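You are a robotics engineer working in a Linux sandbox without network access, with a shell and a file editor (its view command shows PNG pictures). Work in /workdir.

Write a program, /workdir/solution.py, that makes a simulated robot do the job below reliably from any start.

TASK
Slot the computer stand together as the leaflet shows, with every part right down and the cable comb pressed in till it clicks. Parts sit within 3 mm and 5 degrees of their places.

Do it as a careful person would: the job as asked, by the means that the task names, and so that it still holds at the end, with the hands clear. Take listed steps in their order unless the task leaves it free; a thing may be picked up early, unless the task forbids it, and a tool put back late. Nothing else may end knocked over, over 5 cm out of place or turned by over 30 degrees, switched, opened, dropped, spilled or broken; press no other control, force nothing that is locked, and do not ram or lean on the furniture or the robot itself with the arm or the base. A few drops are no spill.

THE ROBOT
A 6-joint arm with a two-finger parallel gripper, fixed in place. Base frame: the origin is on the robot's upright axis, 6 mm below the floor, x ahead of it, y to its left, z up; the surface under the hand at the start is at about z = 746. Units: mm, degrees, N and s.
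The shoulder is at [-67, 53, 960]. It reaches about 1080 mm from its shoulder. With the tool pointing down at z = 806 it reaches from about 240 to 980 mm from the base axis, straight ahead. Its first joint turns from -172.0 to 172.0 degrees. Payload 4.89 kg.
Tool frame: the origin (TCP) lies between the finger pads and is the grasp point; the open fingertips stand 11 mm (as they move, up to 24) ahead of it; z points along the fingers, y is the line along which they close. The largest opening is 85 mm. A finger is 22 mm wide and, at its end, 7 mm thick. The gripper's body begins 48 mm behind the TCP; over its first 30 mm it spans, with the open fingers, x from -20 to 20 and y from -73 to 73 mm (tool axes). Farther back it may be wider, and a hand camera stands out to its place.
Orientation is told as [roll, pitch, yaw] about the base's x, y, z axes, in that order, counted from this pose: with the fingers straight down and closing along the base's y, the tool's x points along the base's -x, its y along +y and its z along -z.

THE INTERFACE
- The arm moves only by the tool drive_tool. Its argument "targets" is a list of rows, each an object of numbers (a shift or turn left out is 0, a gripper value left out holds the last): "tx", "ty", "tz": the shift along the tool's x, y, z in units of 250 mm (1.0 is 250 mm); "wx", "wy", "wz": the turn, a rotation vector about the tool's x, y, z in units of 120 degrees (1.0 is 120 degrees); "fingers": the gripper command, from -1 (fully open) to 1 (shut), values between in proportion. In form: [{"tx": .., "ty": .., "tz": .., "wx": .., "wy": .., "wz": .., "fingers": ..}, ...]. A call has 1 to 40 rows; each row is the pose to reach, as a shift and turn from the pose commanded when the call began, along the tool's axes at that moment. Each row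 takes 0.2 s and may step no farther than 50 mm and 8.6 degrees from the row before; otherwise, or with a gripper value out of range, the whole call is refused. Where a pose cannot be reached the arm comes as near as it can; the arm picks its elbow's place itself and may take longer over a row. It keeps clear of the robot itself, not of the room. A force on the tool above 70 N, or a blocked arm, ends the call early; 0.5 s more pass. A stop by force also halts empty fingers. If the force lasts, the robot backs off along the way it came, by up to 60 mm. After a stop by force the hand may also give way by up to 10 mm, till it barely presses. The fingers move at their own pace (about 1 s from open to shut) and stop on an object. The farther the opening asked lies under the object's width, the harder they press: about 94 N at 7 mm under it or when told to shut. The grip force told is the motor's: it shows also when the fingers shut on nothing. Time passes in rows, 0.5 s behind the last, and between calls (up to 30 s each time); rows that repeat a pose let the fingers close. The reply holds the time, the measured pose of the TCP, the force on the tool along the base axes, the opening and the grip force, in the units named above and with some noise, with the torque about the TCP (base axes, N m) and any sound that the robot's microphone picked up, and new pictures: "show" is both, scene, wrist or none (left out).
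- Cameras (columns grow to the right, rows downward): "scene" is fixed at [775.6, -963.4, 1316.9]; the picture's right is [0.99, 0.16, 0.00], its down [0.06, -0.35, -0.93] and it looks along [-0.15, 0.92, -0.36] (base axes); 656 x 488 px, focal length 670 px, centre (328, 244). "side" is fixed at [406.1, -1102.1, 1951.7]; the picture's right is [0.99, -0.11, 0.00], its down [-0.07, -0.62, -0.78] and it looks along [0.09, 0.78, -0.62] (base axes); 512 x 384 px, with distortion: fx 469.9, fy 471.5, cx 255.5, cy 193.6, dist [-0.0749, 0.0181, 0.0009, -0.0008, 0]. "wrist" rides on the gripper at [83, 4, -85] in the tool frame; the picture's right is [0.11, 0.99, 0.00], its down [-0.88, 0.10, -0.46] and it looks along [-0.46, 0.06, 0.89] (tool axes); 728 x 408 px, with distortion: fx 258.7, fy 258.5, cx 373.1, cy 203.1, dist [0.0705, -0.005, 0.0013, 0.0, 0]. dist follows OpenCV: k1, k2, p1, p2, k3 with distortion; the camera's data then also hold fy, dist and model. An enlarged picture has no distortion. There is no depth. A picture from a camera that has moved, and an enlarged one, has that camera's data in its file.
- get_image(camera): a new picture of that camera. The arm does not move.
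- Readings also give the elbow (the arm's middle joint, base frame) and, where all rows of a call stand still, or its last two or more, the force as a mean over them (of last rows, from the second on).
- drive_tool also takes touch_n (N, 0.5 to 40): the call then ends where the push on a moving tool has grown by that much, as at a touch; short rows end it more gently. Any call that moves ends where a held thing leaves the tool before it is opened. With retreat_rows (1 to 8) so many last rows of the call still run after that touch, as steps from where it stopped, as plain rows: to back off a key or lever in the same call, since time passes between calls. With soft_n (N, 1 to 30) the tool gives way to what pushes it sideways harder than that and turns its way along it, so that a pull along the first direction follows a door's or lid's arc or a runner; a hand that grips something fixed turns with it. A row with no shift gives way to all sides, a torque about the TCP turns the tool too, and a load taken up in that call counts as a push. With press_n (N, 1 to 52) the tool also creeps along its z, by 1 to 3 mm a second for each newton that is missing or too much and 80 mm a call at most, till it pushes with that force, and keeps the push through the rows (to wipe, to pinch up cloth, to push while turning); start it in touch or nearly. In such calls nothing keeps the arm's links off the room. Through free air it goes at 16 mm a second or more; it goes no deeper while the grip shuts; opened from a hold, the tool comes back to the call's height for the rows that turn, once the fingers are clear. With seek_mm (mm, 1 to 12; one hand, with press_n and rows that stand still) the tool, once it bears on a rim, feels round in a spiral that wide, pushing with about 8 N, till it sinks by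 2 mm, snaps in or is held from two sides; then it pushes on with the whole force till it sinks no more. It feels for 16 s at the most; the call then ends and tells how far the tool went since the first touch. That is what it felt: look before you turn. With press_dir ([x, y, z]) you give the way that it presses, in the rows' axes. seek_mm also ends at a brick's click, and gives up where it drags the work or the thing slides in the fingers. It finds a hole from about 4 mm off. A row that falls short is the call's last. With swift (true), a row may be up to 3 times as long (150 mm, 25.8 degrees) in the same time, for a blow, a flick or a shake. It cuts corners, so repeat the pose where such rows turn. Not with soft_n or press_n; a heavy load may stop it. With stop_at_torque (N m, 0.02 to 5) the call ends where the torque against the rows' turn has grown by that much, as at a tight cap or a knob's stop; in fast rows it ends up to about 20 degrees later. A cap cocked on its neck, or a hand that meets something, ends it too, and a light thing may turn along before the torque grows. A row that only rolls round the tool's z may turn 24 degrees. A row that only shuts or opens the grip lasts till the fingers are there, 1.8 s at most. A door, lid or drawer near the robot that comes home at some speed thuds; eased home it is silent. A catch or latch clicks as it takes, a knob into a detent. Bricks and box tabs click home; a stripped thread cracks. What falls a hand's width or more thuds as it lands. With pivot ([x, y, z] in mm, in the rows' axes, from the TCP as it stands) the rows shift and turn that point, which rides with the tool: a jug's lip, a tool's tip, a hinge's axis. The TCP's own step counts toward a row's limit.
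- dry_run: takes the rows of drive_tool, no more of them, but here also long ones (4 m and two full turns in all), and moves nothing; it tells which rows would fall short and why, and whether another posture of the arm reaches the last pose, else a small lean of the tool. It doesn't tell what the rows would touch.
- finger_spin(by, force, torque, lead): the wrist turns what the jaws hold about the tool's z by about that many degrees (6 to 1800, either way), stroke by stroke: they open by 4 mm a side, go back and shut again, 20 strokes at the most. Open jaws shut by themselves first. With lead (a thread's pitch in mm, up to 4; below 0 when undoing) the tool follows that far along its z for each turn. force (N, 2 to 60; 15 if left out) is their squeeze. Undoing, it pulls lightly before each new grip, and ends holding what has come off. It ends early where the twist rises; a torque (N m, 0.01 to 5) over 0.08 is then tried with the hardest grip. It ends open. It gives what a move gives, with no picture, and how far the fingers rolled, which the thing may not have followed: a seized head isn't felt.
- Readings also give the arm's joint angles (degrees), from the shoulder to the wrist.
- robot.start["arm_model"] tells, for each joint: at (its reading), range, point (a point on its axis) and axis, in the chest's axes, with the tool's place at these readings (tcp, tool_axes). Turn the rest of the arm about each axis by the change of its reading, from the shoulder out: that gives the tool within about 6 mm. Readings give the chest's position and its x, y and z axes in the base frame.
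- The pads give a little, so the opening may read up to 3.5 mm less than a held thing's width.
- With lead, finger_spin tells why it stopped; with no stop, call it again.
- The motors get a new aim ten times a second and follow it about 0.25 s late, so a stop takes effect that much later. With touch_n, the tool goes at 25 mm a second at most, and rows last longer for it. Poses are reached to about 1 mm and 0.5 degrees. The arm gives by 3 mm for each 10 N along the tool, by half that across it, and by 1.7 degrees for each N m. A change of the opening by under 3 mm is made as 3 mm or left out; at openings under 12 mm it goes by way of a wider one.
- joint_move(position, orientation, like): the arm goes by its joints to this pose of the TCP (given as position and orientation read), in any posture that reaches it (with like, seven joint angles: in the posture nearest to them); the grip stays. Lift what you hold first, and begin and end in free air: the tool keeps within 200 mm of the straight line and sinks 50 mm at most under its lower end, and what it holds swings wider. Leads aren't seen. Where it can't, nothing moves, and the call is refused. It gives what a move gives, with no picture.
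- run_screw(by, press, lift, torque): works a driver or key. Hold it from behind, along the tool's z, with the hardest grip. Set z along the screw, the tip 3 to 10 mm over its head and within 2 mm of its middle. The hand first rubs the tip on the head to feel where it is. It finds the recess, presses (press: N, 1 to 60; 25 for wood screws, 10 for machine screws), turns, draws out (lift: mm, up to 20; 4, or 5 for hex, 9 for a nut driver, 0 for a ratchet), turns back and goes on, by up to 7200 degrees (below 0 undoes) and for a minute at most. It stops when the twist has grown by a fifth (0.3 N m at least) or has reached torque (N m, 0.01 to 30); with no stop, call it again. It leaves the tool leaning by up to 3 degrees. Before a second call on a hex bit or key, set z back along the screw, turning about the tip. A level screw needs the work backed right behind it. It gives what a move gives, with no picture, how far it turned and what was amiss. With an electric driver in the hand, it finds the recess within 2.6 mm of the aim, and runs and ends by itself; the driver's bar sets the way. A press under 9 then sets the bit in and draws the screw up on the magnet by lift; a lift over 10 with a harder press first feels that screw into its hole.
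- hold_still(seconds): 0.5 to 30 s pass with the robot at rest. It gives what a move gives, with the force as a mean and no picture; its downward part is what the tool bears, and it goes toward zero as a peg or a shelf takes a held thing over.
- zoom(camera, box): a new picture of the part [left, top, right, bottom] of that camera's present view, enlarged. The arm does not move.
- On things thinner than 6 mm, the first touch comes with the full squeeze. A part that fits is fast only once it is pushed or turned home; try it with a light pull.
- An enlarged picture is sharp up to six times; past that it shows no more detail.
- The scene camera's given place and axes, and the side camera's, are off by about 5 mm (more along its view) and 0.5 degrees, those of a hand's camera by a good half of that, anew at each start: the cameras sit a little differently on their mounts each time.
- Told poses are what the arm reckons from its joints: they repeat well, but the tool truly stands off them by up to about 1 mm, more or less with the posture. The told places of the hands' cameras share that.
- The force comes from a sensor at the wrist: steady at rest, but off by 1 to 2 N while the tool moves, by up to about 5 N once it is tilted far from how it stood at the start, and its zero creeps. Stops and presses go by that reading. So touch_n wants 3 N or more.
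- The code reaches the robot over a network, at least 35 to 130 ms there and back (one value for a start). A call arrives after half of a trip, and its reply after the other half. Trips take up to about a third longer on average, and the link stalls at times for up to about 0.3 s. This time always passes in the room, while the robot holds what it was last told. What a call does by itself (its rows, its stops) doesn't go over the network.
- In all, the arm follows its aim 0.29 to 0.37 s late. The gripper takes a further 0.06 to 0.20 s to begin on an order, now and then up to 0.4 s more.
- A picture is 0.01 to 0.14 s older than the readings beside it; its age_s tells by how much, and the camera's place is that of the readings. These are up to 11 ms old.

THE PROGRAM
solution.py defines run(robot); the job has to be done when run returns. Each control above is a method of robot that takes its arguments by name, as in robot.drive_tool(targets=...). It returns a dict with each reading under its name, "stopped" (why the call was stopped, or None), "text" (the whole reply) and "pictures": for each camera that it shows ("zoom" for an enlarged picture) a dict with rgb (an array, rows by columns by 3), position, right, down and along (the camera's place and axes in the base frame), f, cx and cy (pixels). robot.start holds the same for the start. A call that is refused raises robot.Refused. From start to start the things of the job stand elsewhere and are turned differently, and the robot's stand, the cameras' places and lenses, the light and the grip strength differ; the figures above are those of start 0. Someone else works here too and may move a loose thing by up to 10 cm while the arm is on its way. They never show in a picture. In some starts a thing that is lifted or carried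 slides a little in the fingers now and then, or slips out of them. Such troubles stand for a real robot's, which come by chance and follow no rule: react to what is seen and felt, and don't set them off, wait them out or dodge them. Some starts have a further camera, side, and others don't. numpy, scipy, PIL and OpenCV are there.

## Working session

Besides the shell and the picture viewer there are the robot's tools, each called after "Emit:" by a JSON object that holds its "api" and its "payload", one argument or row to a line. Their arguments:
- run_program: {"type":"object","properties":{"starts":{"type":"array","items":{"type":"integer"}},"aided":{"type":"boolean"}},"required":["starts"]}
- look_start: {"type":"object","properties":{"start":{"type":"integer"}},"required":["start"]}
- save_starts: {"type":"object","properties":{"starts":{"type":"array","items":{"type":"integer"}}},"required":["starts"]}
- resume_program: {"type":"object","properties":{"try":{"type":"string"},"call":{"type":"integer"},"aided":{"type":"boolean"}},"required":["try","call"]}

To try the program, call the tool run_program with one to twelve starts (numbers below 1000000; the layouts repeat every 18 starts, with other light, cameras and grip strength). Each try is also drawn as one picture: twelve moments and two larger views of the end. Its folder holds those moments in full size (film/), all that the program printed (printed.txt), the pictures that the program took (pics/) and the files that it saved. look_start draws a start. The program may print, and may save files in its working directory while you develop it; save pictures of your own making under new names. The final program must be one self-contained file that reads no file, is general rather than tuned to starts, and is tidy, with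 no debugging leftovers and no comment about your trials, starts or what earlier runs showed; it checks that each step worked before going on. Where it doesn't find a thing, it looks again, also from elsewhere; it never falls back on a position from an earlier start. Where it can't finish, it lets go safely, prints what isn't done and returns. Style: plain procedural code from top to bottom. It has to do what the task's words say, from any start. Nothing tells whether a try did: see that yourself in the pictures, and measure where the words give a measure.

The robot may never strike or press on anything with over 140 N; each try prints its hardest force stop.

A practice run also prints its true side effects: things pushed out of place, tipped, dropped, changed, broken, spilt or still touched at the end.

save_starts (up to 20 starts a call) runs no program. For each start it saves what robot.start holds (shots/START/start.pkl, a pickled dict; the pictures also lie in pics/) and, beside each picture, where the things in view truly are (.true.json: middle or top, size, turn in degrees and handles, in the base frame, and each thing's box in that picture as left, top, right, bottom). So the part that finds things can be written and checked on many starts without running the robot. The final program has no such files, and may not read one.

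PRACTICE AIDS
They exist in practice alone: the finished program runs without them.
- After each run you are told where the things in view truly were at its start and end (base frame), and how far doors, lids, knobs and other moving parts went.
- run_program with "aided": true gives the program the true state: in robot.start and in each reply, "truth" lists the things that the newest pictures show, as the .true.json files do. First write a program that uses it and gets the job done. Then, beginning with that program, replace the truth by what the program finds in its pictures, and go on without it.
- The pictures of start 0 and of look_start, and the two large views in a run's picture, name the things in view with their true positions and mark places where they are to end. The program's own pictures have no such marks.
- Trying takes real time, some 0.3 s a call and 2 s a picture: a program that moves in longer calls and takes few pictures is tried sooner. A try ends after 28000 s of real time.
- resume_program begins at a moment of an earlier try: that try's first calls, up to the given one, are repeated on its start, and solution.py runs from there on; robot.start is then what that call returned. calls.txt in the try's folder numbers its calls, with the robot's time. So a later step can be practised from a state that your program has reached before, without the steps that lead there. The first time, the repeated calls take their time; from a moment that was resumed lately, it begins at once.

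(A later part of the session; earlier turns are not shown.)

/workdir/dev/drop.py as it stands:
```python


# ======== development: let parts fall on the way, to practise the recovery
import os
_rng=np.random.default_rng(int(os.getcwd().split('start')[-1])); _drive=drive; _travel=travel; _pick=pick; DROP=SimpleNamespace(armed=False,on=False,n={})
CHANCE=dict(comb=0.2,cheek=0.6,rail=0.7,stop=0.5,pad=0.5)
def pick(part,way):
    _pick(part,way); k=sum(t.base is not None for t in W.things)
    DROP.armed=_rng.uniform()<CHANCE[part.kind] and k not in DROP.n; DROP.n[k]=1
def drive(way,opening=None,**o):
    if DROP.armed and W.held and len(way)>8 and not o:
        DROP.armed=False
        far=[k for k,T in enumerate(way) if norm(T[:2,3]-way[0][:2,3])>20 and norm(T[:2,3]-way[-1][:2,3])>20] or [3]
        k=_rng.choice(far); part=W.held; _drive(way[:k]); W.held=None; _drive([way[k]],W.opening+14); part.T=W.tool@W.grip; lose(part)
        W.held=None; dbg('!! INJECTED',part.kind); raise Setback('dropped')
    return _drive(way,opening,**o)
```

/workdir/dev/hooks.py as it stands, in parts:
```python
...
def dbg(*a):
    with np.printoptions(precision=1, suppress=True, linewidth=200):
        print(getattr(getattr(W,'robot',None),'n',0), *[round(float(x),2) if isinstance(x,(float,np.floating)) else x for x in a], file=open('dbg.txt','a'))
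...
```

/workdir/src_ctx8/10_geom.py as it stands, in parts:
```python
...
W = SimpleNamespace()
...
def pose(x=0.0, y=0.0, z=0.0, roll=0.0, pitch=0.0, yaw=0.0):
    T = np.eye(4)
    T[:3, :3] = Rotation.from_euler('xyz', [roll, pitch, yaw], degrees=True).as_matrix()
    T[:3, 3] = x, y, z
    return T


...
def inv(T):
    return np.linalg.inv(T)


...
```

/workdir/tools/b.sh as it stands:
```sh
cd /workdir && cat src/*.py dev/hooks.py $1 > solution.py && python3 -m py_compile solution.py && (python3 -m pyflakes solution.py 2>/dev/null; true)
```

```bash
cd /workdir && sed -i 's/^CHANCE=.*/CHANCE=dict(comb=0.4,cheek=0.45,rail=0.25,stop=0.25,pad=0.25)/' dev/drop.py && cat >> dev/drop.py <<'EOF'
_insert=insert; SHIFT_AT=[int(_rng.integers(0,14))]
def insert(part,base,seat):
    if sum(t.base is not None for t in W.things)==SHIFT_AT[0]:
        SHIFT_AT[0]=-1; S=W.foot.T@pose(_rng.choice([-1,1])*_rng.uniform(15,60),_rng.choice([0,0,30,-30]))@inv(W.foot.T); dbg('!! SHIFTED')
        for t in W.things:
            if t.base or t is W.foot: t.T=S@t.T
    return _insert(part,base,seat)
EOF
sh tools/b.sh dev/drop.py
```

```text
(no output)
```

Emit:
{"api": "run_program", "payload": {
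  "starts": [145,146,147,148,149,150,151,152,153,154],
  "aided": true
}}

```text
start 145: the program ran to its end; ended at 1302 s after 868 calls; force stops 0; side effects: none; picture: runs/058_start145/film.png
truly, at the start (base frame, mm): stand foot middle [603.0, 426.0, 739.0], turned -73.0 degrees; side cheek middle [380.0, 729.0, 794.0], turned -68.0 degrees; side cheek middle [399.0, 683.0, 794.0], turned -68.0 degrees; slotted rail middle [794.0, 148.0, 750.0], turned -152.0 degrees; plain rail middle [754.0, 208.0, 750.0], turned -157.0 degrees; slotted rail middle [758.0, 261.0, 750.0], turned 18.0 degrees; front stop middle [408.0, 401.0, 751.0], turned -12.0 degrees; front stop middle [440.0, 581.0, 757.0], turned 112.0 degrees; rest pad middle [577.0, 803.0, 742.0], turned -123.0 degrees; rest pad middle [418.0, 637.0, 748.0], turned 112.0 degrees; cable comb middle [609.0, 595.0, 741.0], turned -99.0 degrees; rail board middle [775.0, 211.0, 735.0], turned -65.0 degrees
truly, at the end (base frame, mm): stand foot middle [603.0, 426.0, 739.0], turned -73.0 degrees; side cheek middle [575.0, 517.0, 795.0], turned -73.0 degrees; side cheek middle [631.0, 336.0, 795.0], turned -73.0 degrees; slotted rail middle [668.0, 446.0, 838.0], turned -73.0 degrees; plain rail middle [603.0, 426.0, 815.0], turned -73.0 degrees; slotted rail middle [539.0, 406.0, 792.0], turned 107.0 degrees; front stop middle [523.0, 458.0, 814.0], turned 107.0 degrees; front stop middle [555.0, 354.0, 814.0], turned -73.0 degrees; rest pad middle [685.0, 393.0, 851.0], turned -73.0 degrees; rest pad middle [652.0, 498.0, 851.0], turned 107.0 degrees; cable comb middle [570.0, 416.0, 751.0], turned -73.0 degrees; rail board middle [775.0, 211.0, 735.0], turned -65.0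 degrees
The stand is together.

start 146: the program ran to its end; ended at 1353 s after 815 calls; force stops 0; side effects: none; picture: runs/058_start146/film.png
truly, at the start (base frame, mm): stand foot middle [592.0, 427.0, 753.0], turned 138.0 degrees; side cheek middle [277.0, 668.0, 805.0], turned -43.0 degrees; side cheek middle [311.0, 636.0, 805.0], turned -43.0 degrees; slotted rail middle [790.0, 156.0, 764.0], turned -134.0 degrees; plain rail middle [686.0, 247.0, 764.0], turned 46.0 degrees; slotted rail middle [725.0, 206.0, 764.0], turned -143.0 degrees; front stop middle [418.0, 330.0, 764.0], turned 106.0 degrees; front stop middle [387.0, 566.0, 770.0], turned 137.0 degrees; rest pad middle [141.0, 647.0, 756.0], turned -146.0 degrees; rest pad middle [346.0, 604.0, 761.0], turned 137.0 degrees; cable comb middle [403.0, 419.0, 755.0], turned 98.0 degrees; rail board middle [732.0, 213.0, 749.0], turned -41.0 degrees
truly, at the end (base frame, mm): stand foot middle [592.0, 427.0, 753.0], turned 138.0 degrees; side cheek middle [527.0, 487.0, 806.0], turned 138.0 degrees; side cheek middle [658.0, 367.0, 806.0], turned 138.0 degrees; slotted rail middle [550.0, 380.0, 846.0], turned -42.0 degrees; plain rail middle [592.0, 427.0, 824.0], turned 138.0 degrees; slotted rail middle [635.0, 474.0, 803.0], turned 138.0 degrees; front stop middle [673.0, 440.0, 823.0], turned -42.0 degrees; front stop middle [597.0, 509.0, 823.0], turned -42.0 degrees; rest pad middle [511.0, 415.0, 858.0], turned 138.0 degrees; rest pad middle [588.0, 345.0, 858.0], turned -42.0 degrees; cable comb middle [614.0, 451.0, 764.0], turned 138.0 degrees; computer stand leaflet middle [735.0, 635.0, 878.0], turned -40.0 degrees; rail board middle [732.0, 213.0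, 749.0], turned -41.0 degrees; cheek rack middle [336.0, 613.0, 753.0], turned -43.0 degrees
The stand is together.

start 147: the program ran to its end; ended at 1646 s after 751 calls; force stops 0; side effects: none; picture: runs/058_start147/film.png
truly, at the start (base frame, mm): stand foot middle [546.0, 414.0, 742.0], turned -48.0 degrees; side cheek middle [228.0, 665.0, 797.0], turned -43.0 degrees; side cheek middle [264.0, 631.0, 797.0], turned -43.0 degrees; slotted rail middle [703.0, 215.0, 754.0], turned -145.0 degrees; plain rail middle [652.0, 244.0, 754.0], turned -146.0 degrees; slotted rail middle [743.0, 145.0, 754.0], turned -142.0 degrees; front stop middle [454.0, 752.0, 753.0], turned -5.0 degrees; front stop middle [344.0, 556.0, 759.0], turned 137.0 degrees; rest pad middle [325.0, 345.0, 745.0], turned 159.0 degrees; rest pad middle [300.0, 597.0, 750.0], turned 137.0 degrees; cable comb middle [360.0, 459.0, 744.0], turned 38.0 degrees; rail board middle [700.0, 206.0, 738.0], turned -47.0 degrees
truly, at the end (base frame, mm): stand foot middle [546.0, 414.0, 742.0], turned -48.0 degrees; side cheek middle [608.0, 344.0, 798.0], turned -48.0 degrees; side cheek middle [483.0, 485.0, 798.0], turned -48.0 degrees; slotted rail middle [495.0, 370.0, 794.0], turned 132.0 degrees; plain rail middle [546.0, 414.0, 817.0], turned 132.0 degrees; slotted rail middle [596.0, 459.0, 840.0], turned -48.0 degrees; front stop middle [459.0, 410.0, 816.0], turned -48.0 degrees; front stop middle [532.0, 329.0, 816.0], turned -48.0 degrees; rest pad middle [581.0, 402.0, 760.0], turned -3.0 degrees; rest pad middle [300.0, 597.0, 750.0], turned 137.0 degrees; cable comb middle [520.0, 391.0, 754.0], turned -48.0 degrees; rail board middle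 [700.0, 206.0, 738.0], turned -47.0 degrees; computer stand leaflet middle [723.0, 629.0, 866.0], turned -49.0 degrees
Stopped at the first pad: there is no way to take hold of it.
Not done: first pad, second pad

start 148: the program ran to its end; ended at 1311 s after 830 calls; force stops 0; side effects: none; picture: runs/058_start148/film.png
truly, at the start (base frame, mm): stand foot middle [638.0, 378.0, 755.0], turned -72.0 degrees; side cheek middle [351.0, 603.0, 807.0], turned -46.0 degrees; side cheek middle [384.0, 569.0, 807.0], turned -46.0 degrees; slotted rail middle [815.0, 136.0, 766.0], turned -120.0 degrees; plain rail middle [777.0, 160.0, 766.0], turned 66.0 degrees; slotted rail middle [854.0, 96.0, 766.0], turned 54.0 degrees; front stop middle [476.0, 313.0, 766.0], turned -17.0 degrees; front stop middle [458.0, 494.0, 771.0], turned 134.0 degrees; rest pad middle [626.0, 659.0, 757.0], turned 123.0 degrees; rest pad middle [418.0, 535.0, 763.0], turned 134.0 degrees; cable comb middle [703.0, 454.0, 772.0], turned 1.0 degrees; cheek rack middle [408.0, 545.0, 754.0], turned -46.0 degrees
truly, at the end (base frame, mm): stand foot middle [638.0, 378.0, 755.0], turned -72.0 degrees; side cheek middle [610.0, 464.0, 808.0], turned -72.0 degrees; side cheek middle [667.0, 292.0, 808.0], turned -72.0 degrees; slotted rail middle [700.0, 398.0, 849.0], turned 108.0 degrees; plain rail middle [638.0, 378.0, 827.0], turned -72.0 degrees; slotted rail middle [577.0, 358.0, 805.0], turned 108.0 degrees; front stop middle [561.0, 407.0, 826.0], turned 109.0 degrees; front stop middle [594.0, 308.0, 826.0], turned 108.0 degrees; rest pad middle [717.0, 348.0, 861.0], turned -72.0 degrees; rest pad middle [683.0, 448.0, 861.0], turned -72.0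 degrees; cable comb middle [607.0, 368.0, 766.0], turned 108.0 degrees; cheek rack middle [408.0, 545.0, 754.0], turned -46.0 degrees; rail board middle [815.0, 136.0, 750.0], turned -36.0 degrees
The stand is together.

start 149: the program ran to its end; ended at 1378 s after 934 calls; force stops 0; side effects: none; picture: runs/058_start149/film.png
truly, at the start (base frame, mm): stand foot middle [650.0, 234.0, 751.0], turned -149.0 degrees; side cheek middle [510.0, 591.0, 809.0], turned -75.0 degrees; side cheek middle [523.0, 540.0, 809.0], turned -75.0 degrees; slotted rail middle [781.0, 15.0, 763.0], turned -133.0 degrees; plain rail middle [736.0, 68.0, 763.0], turned 44.0 degrees; slotted rail middle [831.0, -29.0, 763.0], turned 37.0 degrees; front stop middle [544.0, 673.0, 763.0], turned -163.0 degrees; front stop middle [552.0, 429.0, 769.0], turned 105.0 degrees; rest pad middle [336.0, 558.0, 754.0], turned 79.0 degrees; rest pad middle [536.0, 490.0, 760.0], turned -79.0 degrees; cable comb middle [795.0, 346.0, 753.0], turned 83.0 degrees; rail board middle [798.0, 0.0, 746.0], turned -45.0 degrees
truly, at the end (base frame, mm): stand foot middle [650.0, 233.0, 751.0], turned -149.0 degrees; side cheek middle [735.0, 285.0, 810.0], turned -149.0 degrees; side cheek middle [566.0, 182.0, 810.0], turned -149.0 degrees; slotted rail middle [614.0, 294.0, 806.0], turned -149.0 degrees; plain rail middle [651.0, 234.0, 830.0], turned 31.0 degrees; slotted rail middle [688.0, 173.0, 854.0], turned 31.0 degrees; front stop middle [564.0, 264.0, 829.0], turned 32.0 degrees; front stop middle [663.0, 324.0, 829.0], turned 31.0 degrees; rest pad middle [638.0, 143.0, 868.0], turned 31.0 degrees; rest pad middle [737.0, 203.0, 868.0], turned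 -148.0 degrees; cable comb middle [631.0, 265.0, 763.0], turned -148.0 degrees; rail board middle [798.0, 0.0, 746.0], turned -45.0 degrees
truly, parts that move: door lever turns from 0 (shut) to 40 (open) degrees: -0 at the start, -0 to -0 on the way, -0 at the end
The stand is together.

start 150: the program ran to its end; ended at 961 s after 631 calls; force stops 0; side effects: none; picture: runs/058_start150/film.png
truly, at the start (base frame, mm): stand foot middle [460.0, 680.0, 757.0], turned 66.0 degrees; side cheek middle [150.0, 891.0, 813.0], turned -45.0 degrees; side cheek middle [185.0, 855.0, 813.0], turned -45.0 degrees; slotted rail middle [676.0, 535.0, 769.0], turned -110.0 degrees; plain rail middle [730.0, 506.0, 769.0], turned -109.0 degrees; slotted rail middle [596.0, 543.0, 769.0], turned 86.0 degrees; front stop middle [81.0, 699.0, 769.0], turned -87.0 degrees; front stop middle [263.0, 776.0, 775.0], turned 135.0 degrees; rest pad middle [164.0, 654.0, 760.0], turned -16.0 degrees; rest pad middle [220.0, 819.0, 766.0], turned 135.0 degrees; cable comb middle [279.0, 612.0, 759.0], turned 44.0 degrees; rail board middle [656.0, 535.0, 753.0], turned -21.0 degrees
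truly, at the end (base frame, mm): stand foot middle [460.0, 680.0, 757.0], turned 66.0 degrees; side cheek middle [421.0, 593.0, 814.0], turned 66.0 degrees; side cheek middle [499.0, 768.0, 814.0], turned 66.0 degrees; slotted rail middle [398.0, 709.0, 857.0], turned 66.0 degrees; plain rail middle [460.0, 680.0, 833.0], turned -114.0 degrees; slotted rail middle [522.0, 652.0, 810.0], turned 66.0 degrees; front stop middle [499.0, 602.0, 832.0], turned -116.0 degrees; front stop middle [545.0, 703.0, 832.0], turned 66.0 degrees; rest pad middle [375.0, 658.0, 870.0], turned 66.0 degrees; rest pad middle [420.0, 759.0, 870.0], turned 66.0 degrees; cable comb middle [492.0, 666.0, 769.0], turned 66.0 degrees; cheek rack middle [210.0, 830.0, 757.0], turned -45.0 degrees
The stand is together.

start 151: the program ran to its end; ended at 2052 s after 931 calls; force stops 0; side effects: none; picture: runs/058_start151/film.png
truly, at the start (base frame, mm): stand foot middle [643.0, 401.0, 751.0], turned -61.0 degrees; side cheek middle [443.0, 722.0, 810.0], turned -64.0 degrees; side cheek middle [467.0, 674.0, 810.0], turned -64.0 degrees; slotted rail middle [824.0, 163.0, 763.0], turned 31.0 degrees; plain rail middle [835.0, 123.0, 763.0], turned -152.0 degrees; slotted rail middle [789.0, 202.0, 763.0], turned -147.0 degrees; front stop middle [368.0, 782.0, 763.0], turned 35.0 degrees; front stop middle [518.0, 568.0, 770.0], turned 116.0 degrees; rest pad middle [282.0, 726.0, 754.0], turned -79.0 degrees; rest pad middle [490.0, 626.0, 760.0], turned 116.0 degrees; cable comb middle [606.0, 603.0, 770.0], turned -152.0 degrees; rail board middle [812.0, 165.0, 746.0], turned -59.0 degrees
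truly, at the end (base frame, mm): stand foot middle [643.0, 401.0, 751.0], turned -61.0 degrees; side cheek middle [693.0, 313.0, 811.0], turned -61.0 degrees; side cheek middle [593.0, 490.0, 811.0], turned -61.0 degrees; slotted rail middle [706.0, 437.0, 857.0], turned -61.0 degrees; plain rail middle [643.0, 401.0, 832.0], turned 119.0 degrees; slotted rail middle [579.0, 366.0, 807.0], turned -61.0 degrees; front stop middle [550.0, 418.0, 831.0], turned 119.0 degrees; front stop middle [608.0, 315.0, 831.0], turned -61.0 degrees; rest pad middle [680.0, 417.0, 771.0], turned 156.0 degrees; rest pad middle [735.0, 386.0, 871.0], turned -61.0 degrees; cable comb middle [610.0, 383.0, 764.0], turned -61.0 degrees; cheek rack middle [483.0, 640.0, 751.0], turned -64.0 degrees
Stopped at the second pad: there is no way to take hold of it.
Not done: second pad

start 152: the program ran to its end; ended at 2412 s after 1259 calls; force stops 0; side effects: none; picture: runs/058_start152/film.png
truly, at the start (base frame, mm): stand foot middle [598.0, 347.0, 757.0], turned -58.0 degrees; side cheek middle [399.0, 628.0, 809.0], turned -63.0 degrees; side cheek middle [420.0, 586.0, 809.0], turned -63.0 degrees; slotted rail middle [779.0, 73.0, 769.0], turned -142.0 degrees; plain rail middle [726.0, 145.0, 769.0], turned 33.0 degrees; slotted rail middle [811.0, 39.0, 769.0], turned -148.0 degrees; front stop middle [353.0, 372.0, 768.0], turned 133.0 degrees; front stop middle [466.0, 493.0, 773.0], turned 117.0 degrees; rest pad middle [452.0, 223.0, 759.0], turned -98.0 degrees; rest pad middle [441.0, 543.0, 765.0], turned 117.0 degrees; cable comb middle [509.0, 387.0, 774.0], turned -76.0 degrees; door lever middle [-204.0, 652.0, 1029.0], turned to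 -0.0 degrees (shut 0.0, open 40.0)
truly, at the end (base frame, mm): stand foot middle [597.0, 349.0, 757.0], turned -58.0 degrees; side cheek middle [644.0, 273.0, 810.0], turned -58.0 degrees; side cheek middle [550.0, 425.0, 810.0], turned -58.0 degrees; slotted rail middle [543.0, 316.0, 806.0], turned -58.0 degrees; plain rail middle [597.0, 349.0, 829.0], turned -58.0 degrees; slotted rail middle [652.0, 383.0, 850.0], turned 122.0 degrees; front stop middle [515.0, 360.0, 827.0], turned -58.0 degrees; front stop middle [570.0, 271.0, 827.0], turned -58.0 degrees; rest pad middle [600.0, 300.0, 774.0], turned -81.0 degrees; rest pad middle [441.0, 543.0, 765.0], turned 117.0 degrees; cable comb middle [569.0, 332.0, 768.0], turned 122.0 degrees; computer stand leaflet middle [824.0, 527.0, 881.0], turned -54.0 degrees; cheek rack middle [435.0, 556.0, 756.0], turned -63.0 degrees; rail board middle [786.0, 89.0, 753.0], turned -55.0 degrees
truly, parts that move: door lever turns from 0 (shut) to 40 (open) degrees: -0 at the start, -0 to -0 on the way, -0 at the end
Stopped at the first pad: there is no way to take hold of it.
Not done: first pad, second pad

start 153: the program ran to its end; ended at 1338 s after 878 calls; force stops 0; side effects: none; picture: runs/058_start153/film.png
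truly, at the start (base frame, mm): stand foot middle [643.0, 499.0, 753.0], turned -19.0 degrees; side cheek middle [334.0, 714.0, 809.0], turned -25.0 degrees; side cheek middle [380.0, 693.0, 809.0], turned -25.0 degrees; slotted rail middle [875.0, 342.0, 764.0], turned 60.0 degrees; plain rail middle [933.0, 309.0, 764.0], turned -116.0 degrees; slotted rail middle [817.0, 380.0, 764.0], turned -115.0 degrees; front stop middle [215.0, 750.0, 764.0], turned 110.0 degrees; front stop middle [481.0, 646.0, 770.0], turned 157.0 degrees; rest pad middle [604.0, 336.0, 755.0], turned -30.0 degrees; rest pad middle [426.0, 672.0, 761.0], turned 155.0 degrees; cable comb middle [528.0, 470.0, 771.0], turned -7.0 degrees
truly, at the end (base frame, mm): stand foot middle [642.0, 500.0, 753.0], turned -20.0 degrees; side cheek middle [733.0, 467.0, 810.0], turned -20.0 degrees; side cheek middle [552.0, 532.0, 810.0], turned -20.0 degrees; slotted rail middle [666.0, 565.0, 853.0], turned -20.0 degrees; plain rail middle [642.0, 500.0, 829.0], turned 160.0 degrees; slotted rail middle [619.0, 435.0, 806.0], turned 160.0 degrees; front stop middle [567.0, 454.0, 828.0], turned -20.0 degrees; front stop middle [671.0, 417.0, 828.0], turned -20.0 degrees; rest pad middle [719.0, 546.0, 866.0], turned -20.0 degrees; rest pad middle [614.0, 583.0, 866.0], turned -20.0 degrees; cable comb middle [630.0, 466.0, 764.0], turned -20.0 degrees; cheek rack middle [412.0, 678.0, 752.0], turned -25.0 degrees
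truly, parts that move: door lever turns from 0 (shut) to 40 (open) degrees: -0 at the start, -0 to -0 on the way, -0 at the end
The stand is together.

start 154: the program ran to its end; ended at 1260 s after 755 calls; force stops 0; side effects: rs pad0 on the floor; picture: runs/058_start154/film.png
truly, at the start (base frame, mm): stand foot middle [435.0, 515.0, 751.0], turned -49.0 degrees; side cheek middle [174.0, 786.0, 809.0], turned -47.0 degrees; side cheek middle [210.0, 747.0, 809.0], turned -47.0 degrees; slotted rail middle [694.0, 289.0, 763.0], turned 30.0 degrees; plain rail middle [658.0, 316.0, 763.0], turned 27.0 degrees; slotted rail middle [591.0, 376.0, 763.0], turned -144.0 degrees; front stop middle [131.0, 573.0, 763.0], turned -136.0 degrees; front stop middle [289.0, 661.0, 769.0], turned 133.0 degrees; rest pad middle [87.0, 617.0, 753.0], turned 96.0 degrees; rest pad middle [246.0, 708.0, 760.0], turned 133.0 degrees; cable comb middle [327.0, 561.0, 770.0], turned -52.0 degrees; door lever middle [-434.0, 680.0, 1022.0], turned to -0.0 degrees (shut 0.0, open 40.0)
truly, at the end (base frame, mm): 
truly, parts that move: door lever turns from 0 (shut) to 40 (open) degrees: -0 at the start, -0 to -0 on the way, -0 at the end
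Stopped at the second pad: it was not found.
Not done: second pad
The hand could not withdraw: the arm was stopped on its way.
```

```bash
cd /workdir && sh tools/rep.sh 058; grep -c "leant\|blocked" runs/058*/moves.txt
```

```text
== 058_start145
m0.95  s0.993 | !!62 INJECTED comb; !!62 measure_seat dropped; TURN_UP@110 cc@141| fc@179| sc@219| ~2.6/2.9 ~-1.6/-1.7 mr@304| ~1.0/1.5 ~-3.0/-3.4 fr@394| rr@441| PRESS_ON@470 mr@484| fr@491| rr@498| mr@505| fr@512| rr@519| TT| FIND_FOOT_AGAIN@567 fs@573| !!584 SHIFTED; f9.7 f10.0 f9.7 f9.7 f9.5 f9.7 f9.7 f9.6 f9.7 f9.6 !!627 insert it did not go into its seat; f9.8 f9.7 f9.7 f9.6 f9.7 f9.8 f9.7 f9.8 f9.7 f9.5 !!693 insert it did not go into its seat; notthere@707:stop FIND_FOOT_AGAIN@752 ss@771| fp@803| sp@836| mr@850| fr@858| rr@866| TT|
  868 VERDICT 10 worst 1.7 real 1276 robot 981 cpu 145 pics 347 clock 1302
== 058_start146
m0.89  s0.936 | !!62 INJECTED comb; !!62 measure_seat dropped; TURN_UP@107 cc@139| fc@177| !!197 INJECTED cheek; !!197 measure_seat dropped; f2.7 p1.0 sc@258| !!268 pick it has moved; notthere@276:rail !!321 INJECTED rail; !!321 measure_seat dropped; TURN_UP@376 mr@422| ~1.2/0.6 fr@490| !!508 INJECTED rail; !!508 measure_seat dropped; f3.1 p0.7 rr@577| PRESS_ON@603 mr@616| fr@623| rr@630| mr@637| fr@644| rr@651| TT| off@684[0.4,-0.0,-0.0,-0.0,0.0,2.0] fs@684| off@718[0.6,0.5,0.2,0.0,-0.0,1.5] ss@718| off@752[-1.8,-0.2,0.3,-0.0,0.0,0.6] fp@752| sp@786| mr@799| fr@806| rr@813| TT|
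  815 VERDICT 10 worst 1.2 real 1266 robot 923 cpu 183 pics 343 clock 1352
== 058_start147
m0.93  s0.992 | !!59 SHIFTED; FIND_FOOT_AGAIN@78 cc@101| fc@138| !!154 INJECTED cheek; !!154 measure_seat dropped; sc@212| mr@258| fr@305| !!322 INJECTED rail; !!322 measure_seat dropped; notthere@348:rail notthere@361:rail !!384 measure_seat it slipped out of the fingers; notthere@409:rail rr@460| mr@467| fr@474| rr@481| TT| !!494 INJECTED stop; !!494 measure_seat dropped; FIND_FOOT_AGAIN@537 f7.3 f5.9 P!5.6 P!5.6 p-4.2 off@580[-3.3,0.4,0.0,-0.0,-0.0,-0.8] fs@580| off@612[1.6,0.9,-0.0,0.0,0.0,-0.2] ss@612| !!625 INJECTED pad; !!625 measure_seat dropped; !!650 nudge there is no way to take hold of it;(rep) !!749 install GiveUp there is no way to take hold of it;
  751 VERDICT 10 worst 296.6 pad[-22.4, -49.2, -93.1]t90 pad[-245.4, -131.0, -103.1]t0 real 1995 robot 941 cpu 760 pics 308 clock 1645
== 058_start148
m0.89  s0.949 | f-0.2 P!-3.2 p-0.2 PRESS_ON@93 cc@99| !!113 SHIFTED; FIND_FOOT_AGAIN@134 fc@159| sc@199| mr@247| !!266 INJECTED rail; !!266 measure_seat dropped; TURN_UP@315 notthere@322:rail TURN_UP@367 ~2.4/3.0 fr@441| PRESS_ON@508 ~1.0/1.3 rr@550| off@558[-0.2,-0.1,1.7,0.0,-0.8,0.2] PRESS_ON@577 mr@592| off@599[0.4,0.3,1.5,0.0,0.9,0.0] PRESS_ON@619 fr@634| rr@641| mr@648| fr@656| rr@664| TT| off@697[0.5,-0.5,-0.0,0.0,-0.0,1.8] fs@697| ss@730| fp@763| sp@796| mr@812| fr@820| rr@828| TT|
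  830 VERDICT 10 worst 1.6 real 1352 robot 1027 cpu 150 pics 361 clock 1311
== 058_start149
m0.93  s1.045 | !!61 INJECTED comb; !!61 measure_seat dropped; TURN_UP@104 p-0.1 PRESS_ON@145 cc@151| fc@190| !!206 INJECTED cheek; !!206 measure_seat dropped; sc@268| f7.8 p0.3 ~-0.8/-1.3 mr@343| !!359 SHIFTED; FIND_FOOT_AGAIN@382 f3.7 p0.5 ~-1.9/-0.8 ~-1.5/-0.5 fr@440| !!449 pick it has moved; notthere@458:rail ~-1.7/-1.0 rr@549| off@557[0.6,-0.1,2.2,-0.0,-0.6,-0.1] PRESS_ON@578 ~-1.3/-1.2 mr@620| fr@628| off@636[-0.2,-0.3,4.7,0.0,-2.2,-0.0] PRESS_ON@653 rr@668| mr@676| fr@684| rr@692| TT| f8.5 f8.5 f8.5 f8.5 f8.7 fs@746| !!759 INJECTED stop; !!759 measure_seat dropped; TURN_UP@799 ss@832| fp@866| sp@900| mr@916| fr@924| rr@932| TT|
  934 VERDICT 10 worst 1.4 real 1340 robot 1023 cpu 161 pics 406 clock 1378
== 058_start150
m0.97  s1.002 | cc@82| fc@122| !!139 INJECTED cheek; !!139 measure_seat dropped; f3.5 p0.7 sc@202| mr@248| f6.9 p0.2 fr@298| !!316 INJECTED rail; !!316 measure_seat dropped; TURN_UP@366 f5.7 p-1.4 rr@420| mr@427| fr@434| rr@441| TT| fs@475| !!487 SHIFTED; FIND_FOOT_AGAIN@507 ss@528| fp@560| sp@593| mr@609| fr@621| rr@629| TT|
  631 VERDICT 10 worst 1.5 real 918 robot 663 cpu 119 pics 275 clock 961
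== 058_start151
m0.89  s1.068 | !!62 INJECTED comb; !!62 measure_seat dropped; TURN_UP@108 f0.3 P!-3.3 p-0.4 PRESS_ON@153 cc@159| fc@197| sc@237| !!255 INJECTED rail; !!255 measure_seat dropped; TURN_UP@318 mr@370| !!379 pick it has moved; !!399 INJECTED rail; !!399 measure_seat dropped; fr@472| rr@520| mr@527| fr@534| rr@542| TT| off@575[1.7,-0.2,-0.0,-0.0,-0.0,-0.5] fs@575| !!589 INJECTED stop; !!589 measure_seat dropped; ss@647| fp@681| !!697 INJECTED pad; !!697 measure_seat dropped; notthere@722:pad !!740 nudge there is no way to take hold of it;(rep) notthere@769:pad !!796 nudge there is no way to take hold of it; notthere@803:pad !!833 nudge there is no way to take hold of it;(rep) notthere@869:pad notthere@894:pad !!912 nudge there is no way to take hold of it;(rep) !!929 install GiveUp there is no way to take hold of it;
  931 VERDICT 10 worst 118.2 pad[-54.6, -32.5, -99.7]t90 real 2132 robot 1104 cpu 742 pics 364 clock 2052
== 058_start152
m0.92  s0.943 | !!62 INJECTED comb; !!62 measure_seat dropped; TURN_UP@99 f1.8 P!-4.1 !!134 offset_of it did not stay in its seat; TURN_UP@171 TURN_UP@193 !!208 set_down it slipped out of the fingers; cc@263| !!278 INJECTED cheek; !!278 measure_seat dropped; fc@344| sc@384| ~3.3/2.8 ~-1.2/-1.5 mr@474| !!483 pick it has moved;(rep) f15.4 p0.5 ~3.4/2.5 ~2.4/1.4 ~1.9/1.0 fr@620| !!638 INJECTED rail; !!638 measure_seat dropped; !!676 pick it has moved; notthere@685:rail notthere@705:rail !!723 close_on the fingers met something on the way down; notthere@733:rail !!766 close_on the fingers met something on the way down; notthere@775:rail notthere@797:rail notthere@803:rail notthere@809:rail notthere@823:rail !!832 nudge there is no way to take hold of it;(rep) TURN_UP@867 rr@919| mr@926| PRESS_ON@949 fr@964| rr@971| mr@978| fr@986|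 rr@994| TT| off@1027[-2.1,-0.0,0.4,0.0,-0.0,1.0] fs@1027| !!1040 INJECTED stop; !!1040 measure_seat dropped; TURN_UP@1077 ss@1112| !!1126 INJECTED pad; !!1126 measure_seat dropped; notthere@1154:pad !!1170 nudge there is no way to take hold of it;(rep) !!1257 install GiveUp there is no way to take hold of it;
  1259 VERDICT 10 worst 237.5 pad[-8.7, -87.6, -88.6]t90 pad[-195.4, -93.4, -97.6]t0 real 2395 robot 1417 cpu 722 pics 501 clock 2411
== 058_start153
m0.93  s1.009 | cc@78| !!94 INJECTED cheek; !!94 measure_seat dropped; TURN_UP@147 off@183[-0.5,0.0,1.5,-0.2,1.0,-0.1] p0.6 STRAIGHTEN@198 fc@206| f5.3 p0.2 sc@247| f2.8 p-0.5 ~3.2/3.5 mr@322| f17.4 p0.7 ~0.9/1.6 ~1.7/2.2 fr@435| f6.1 p0.1 rr@484| mr@491| fr@498| rr@506| TT| !!519 INJECTED stop; !!519 measure_seat dropped; TURN_UP@568 TURN_UP@591 fs@624| f8.9 f8.6 f6.8 f9.0 ss@677| fp@709| !!720 SHIFTED; FIND_FOOT_AGAIN@738 f9.9 FIND_FOOT_AGAIN@766 f10.0 f9.9 f9.9 f10.1 f9.8 f9.8 f9.9 f9.9 f9.7 !!801 insert it did not go into its seat; sp@845| mr@860| fr@868| rr@876| TT|
  878 VERDICT 10 worst 1.8 real 1306 robot 1001 cpu 147 pics 341 clock 1337
== 058_start154
m0.89  s1.064 | f5.6 f4.1 cc@91| !!106 INJECTED cheek; !!106 measure_seat dropped; off@167[-0.4,-0.2,1.6,0.0,0.4,-0.2] p0.8 STRAIGHTEN@182 fc@190| f12.9 sc@242| !!260 INJECTED rail; !!260 measure_seat dropped; mr@344| !!362 SHIFTED; FIND_FOOT_AGAIN@383 fr@415| rr@465| mr@473| fr@481| rr@489| TT| off@521[-3.9,0.4,0.4,-0.2,-0.0,-1.7] fs@521| ss@554| !!568 INJECTED pad; !!568 measure_seat dropped; TURN_UP@611 fp@645| !!659 INJECTED pad; !!659 measure_seat dropped; notthere@723:pad notthere@728:pad notthere@754:pad !!754 fetch GiveUp it was not found; !!755 withdraw the arm was stopped on its way; real 1151 robot 798 cpu 183 pics 327 clock 1259
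runs/058_start145/moves.txt:0
runs/058_start146/moves.txt:0
runs/058_start147/moves.txt:0
runs/058_start148/moves.txt:0
runs/058_start149/moves.txt:0
runs/058_start150/moves.txt:0
runs/058_start151/moves.txt:0
runs/058_start152/moves.txt:0
runs/058_start153/moves.txt:0
runs/058_start154/moves.txt:0
```

```bash
cd /workdir; tail -2 runs/058_start154/moves.txt | cut -c1-420; awk '$1>=700 && $1<=746' runs/058_start149/dbg.txt | grep -v "feel_down\|sticks" | cut -c1-125;  awk '$1>=634 && $1<=677' runs/058_start153/dbg.txt | grep -v "feel_down\|sticks" | cut -c1-125
```

```text
753 1256.9 ['measure'] 9 {} [41.0, 366.7, 869.7] [0.2, 0.0, -52.3] F [-0.5, 0.2, 1.1] [-0.02, -0.03, 0.01] w 50.4 0.1 j7 124.0 []
755 1259.7 ['withdraw'] 9 {} [40.7, 366.4, 958.5] [0.2, 0.0, -52.3] F [-0.4, 0.0, 0.1] [0.0, 0.0, 0.01] w 50.4 0.1 j7 124.0 ["out of reach, approached as far as the arm can: row 4 (row 4: the arm would meet the robot's body; short by 20.0 mm and 0.0 degrees)"]
708       fit_foot -> True foot(653,235,750 l0 s0.00 m0.94 h0.84 e0.50 true-3-2+1)
710       measure_grip stop(661,324,864 l0 s0.00 m0.81 true-2-1+3) [-0.   0.  36.3]
710       refit rail(614,294,805 l0 s0.00 m0.91 h0.88 e0.90 true+0+0+1)
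717       fit_foot -> True foot(651,234,750 l0 s0.00 m0.95 h0.79 e0.50 true-1-1+1)
719       measure_grip stop(663,324,863 l0 s0.00 m0.81 true-2-1+2) [-0.  -0.  35.9]
719       refit rail(614,294,805 l0 s0.00 m0.91 h0.88 e0.90 true+0+0+1)
737     push <664,325,853.8> 42 -> True height -1.9
746     fit_foot -> True foot(651,233,750 l0 s0.00 m0.79 h0.40 e0.65 true-1-0+1)
746   offset_of stop(663,324,828 l0 s0.00 m0.81 true-0-0+1) -> [-0.7 -0.1  0.1  0.1  0.1 -0.2]
746 install first stop -> stop(663,324,828 l0 s0.00 m0.81 true-0-0+1) 4s
642       fit_foot -> True foot(641,499,752 l0 s0.00 m0.72 h0.89 e0.59 true+1+1+1)
644       measure_grip stop(568,455,862 l0 s0.00 m0.81 true-1+0+2) [ 0.2 -0.2 36.3]
644       refit rail(618,435,805 l0 s0.00 m0.83 h0.84 e0.90 true+2+0+1)
651       fit_foot -> True foot(641,499,752 l0 s0.00 m0.67 h0.87 e0.60 true+1+1+1)
653       measure_grip stop(566,454,862 l0 s0.00 m0.83 true-0+1+2) [ 0.2  0.2 36.4]
653       refit rail(618,434,805 l0 s0.00 m0.83 h0.84 e0.90 true+2+1+1)
668     push <568,453,853.4> 42 -> True height -1.1
677     fit_foot -> True foot(641,500,752 l0 s0.00 m0.74 h0.70 e0.50 true+1+0+1)
677   offset_of stop(567,454,827 l0 s0.00 m0.83 true+0-0+1) -> [-0.3  0.5  0.   0.   0.  -0.5]
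677 install second stop -> stop(567,454,827 l0 s0.00 m0.83 true+0-0+1) 4s
```

```bash
cd /workdir && ls && wc -l src/*.py && cat tools/final.sh tools/b.sh
```

```text
__pycache__
dev
pics
runs
shots
solution.py
src
src_ctx3
src_ctx6
src_ctx7
src_ctx8
start0
tools
v
  277 src/10_geom.py
  204 src/20_see.py
  227 src/30_find.py
  195 src/40_move.py
  310 src/50_look.py
  315 src/60_hold.py
  417 src/70_main.py
 1945 total
cd /workdir && cat src/*.py > solution.py && python3 -m py_compile solution.py && wc -l solution.py
cd /workdir && cat src/*.py dev/hooks.py $1 > solution.py && python3 -m py_compile solution.py && (python3 -m pyflakes solution.py 2>/dev/null; true)
```

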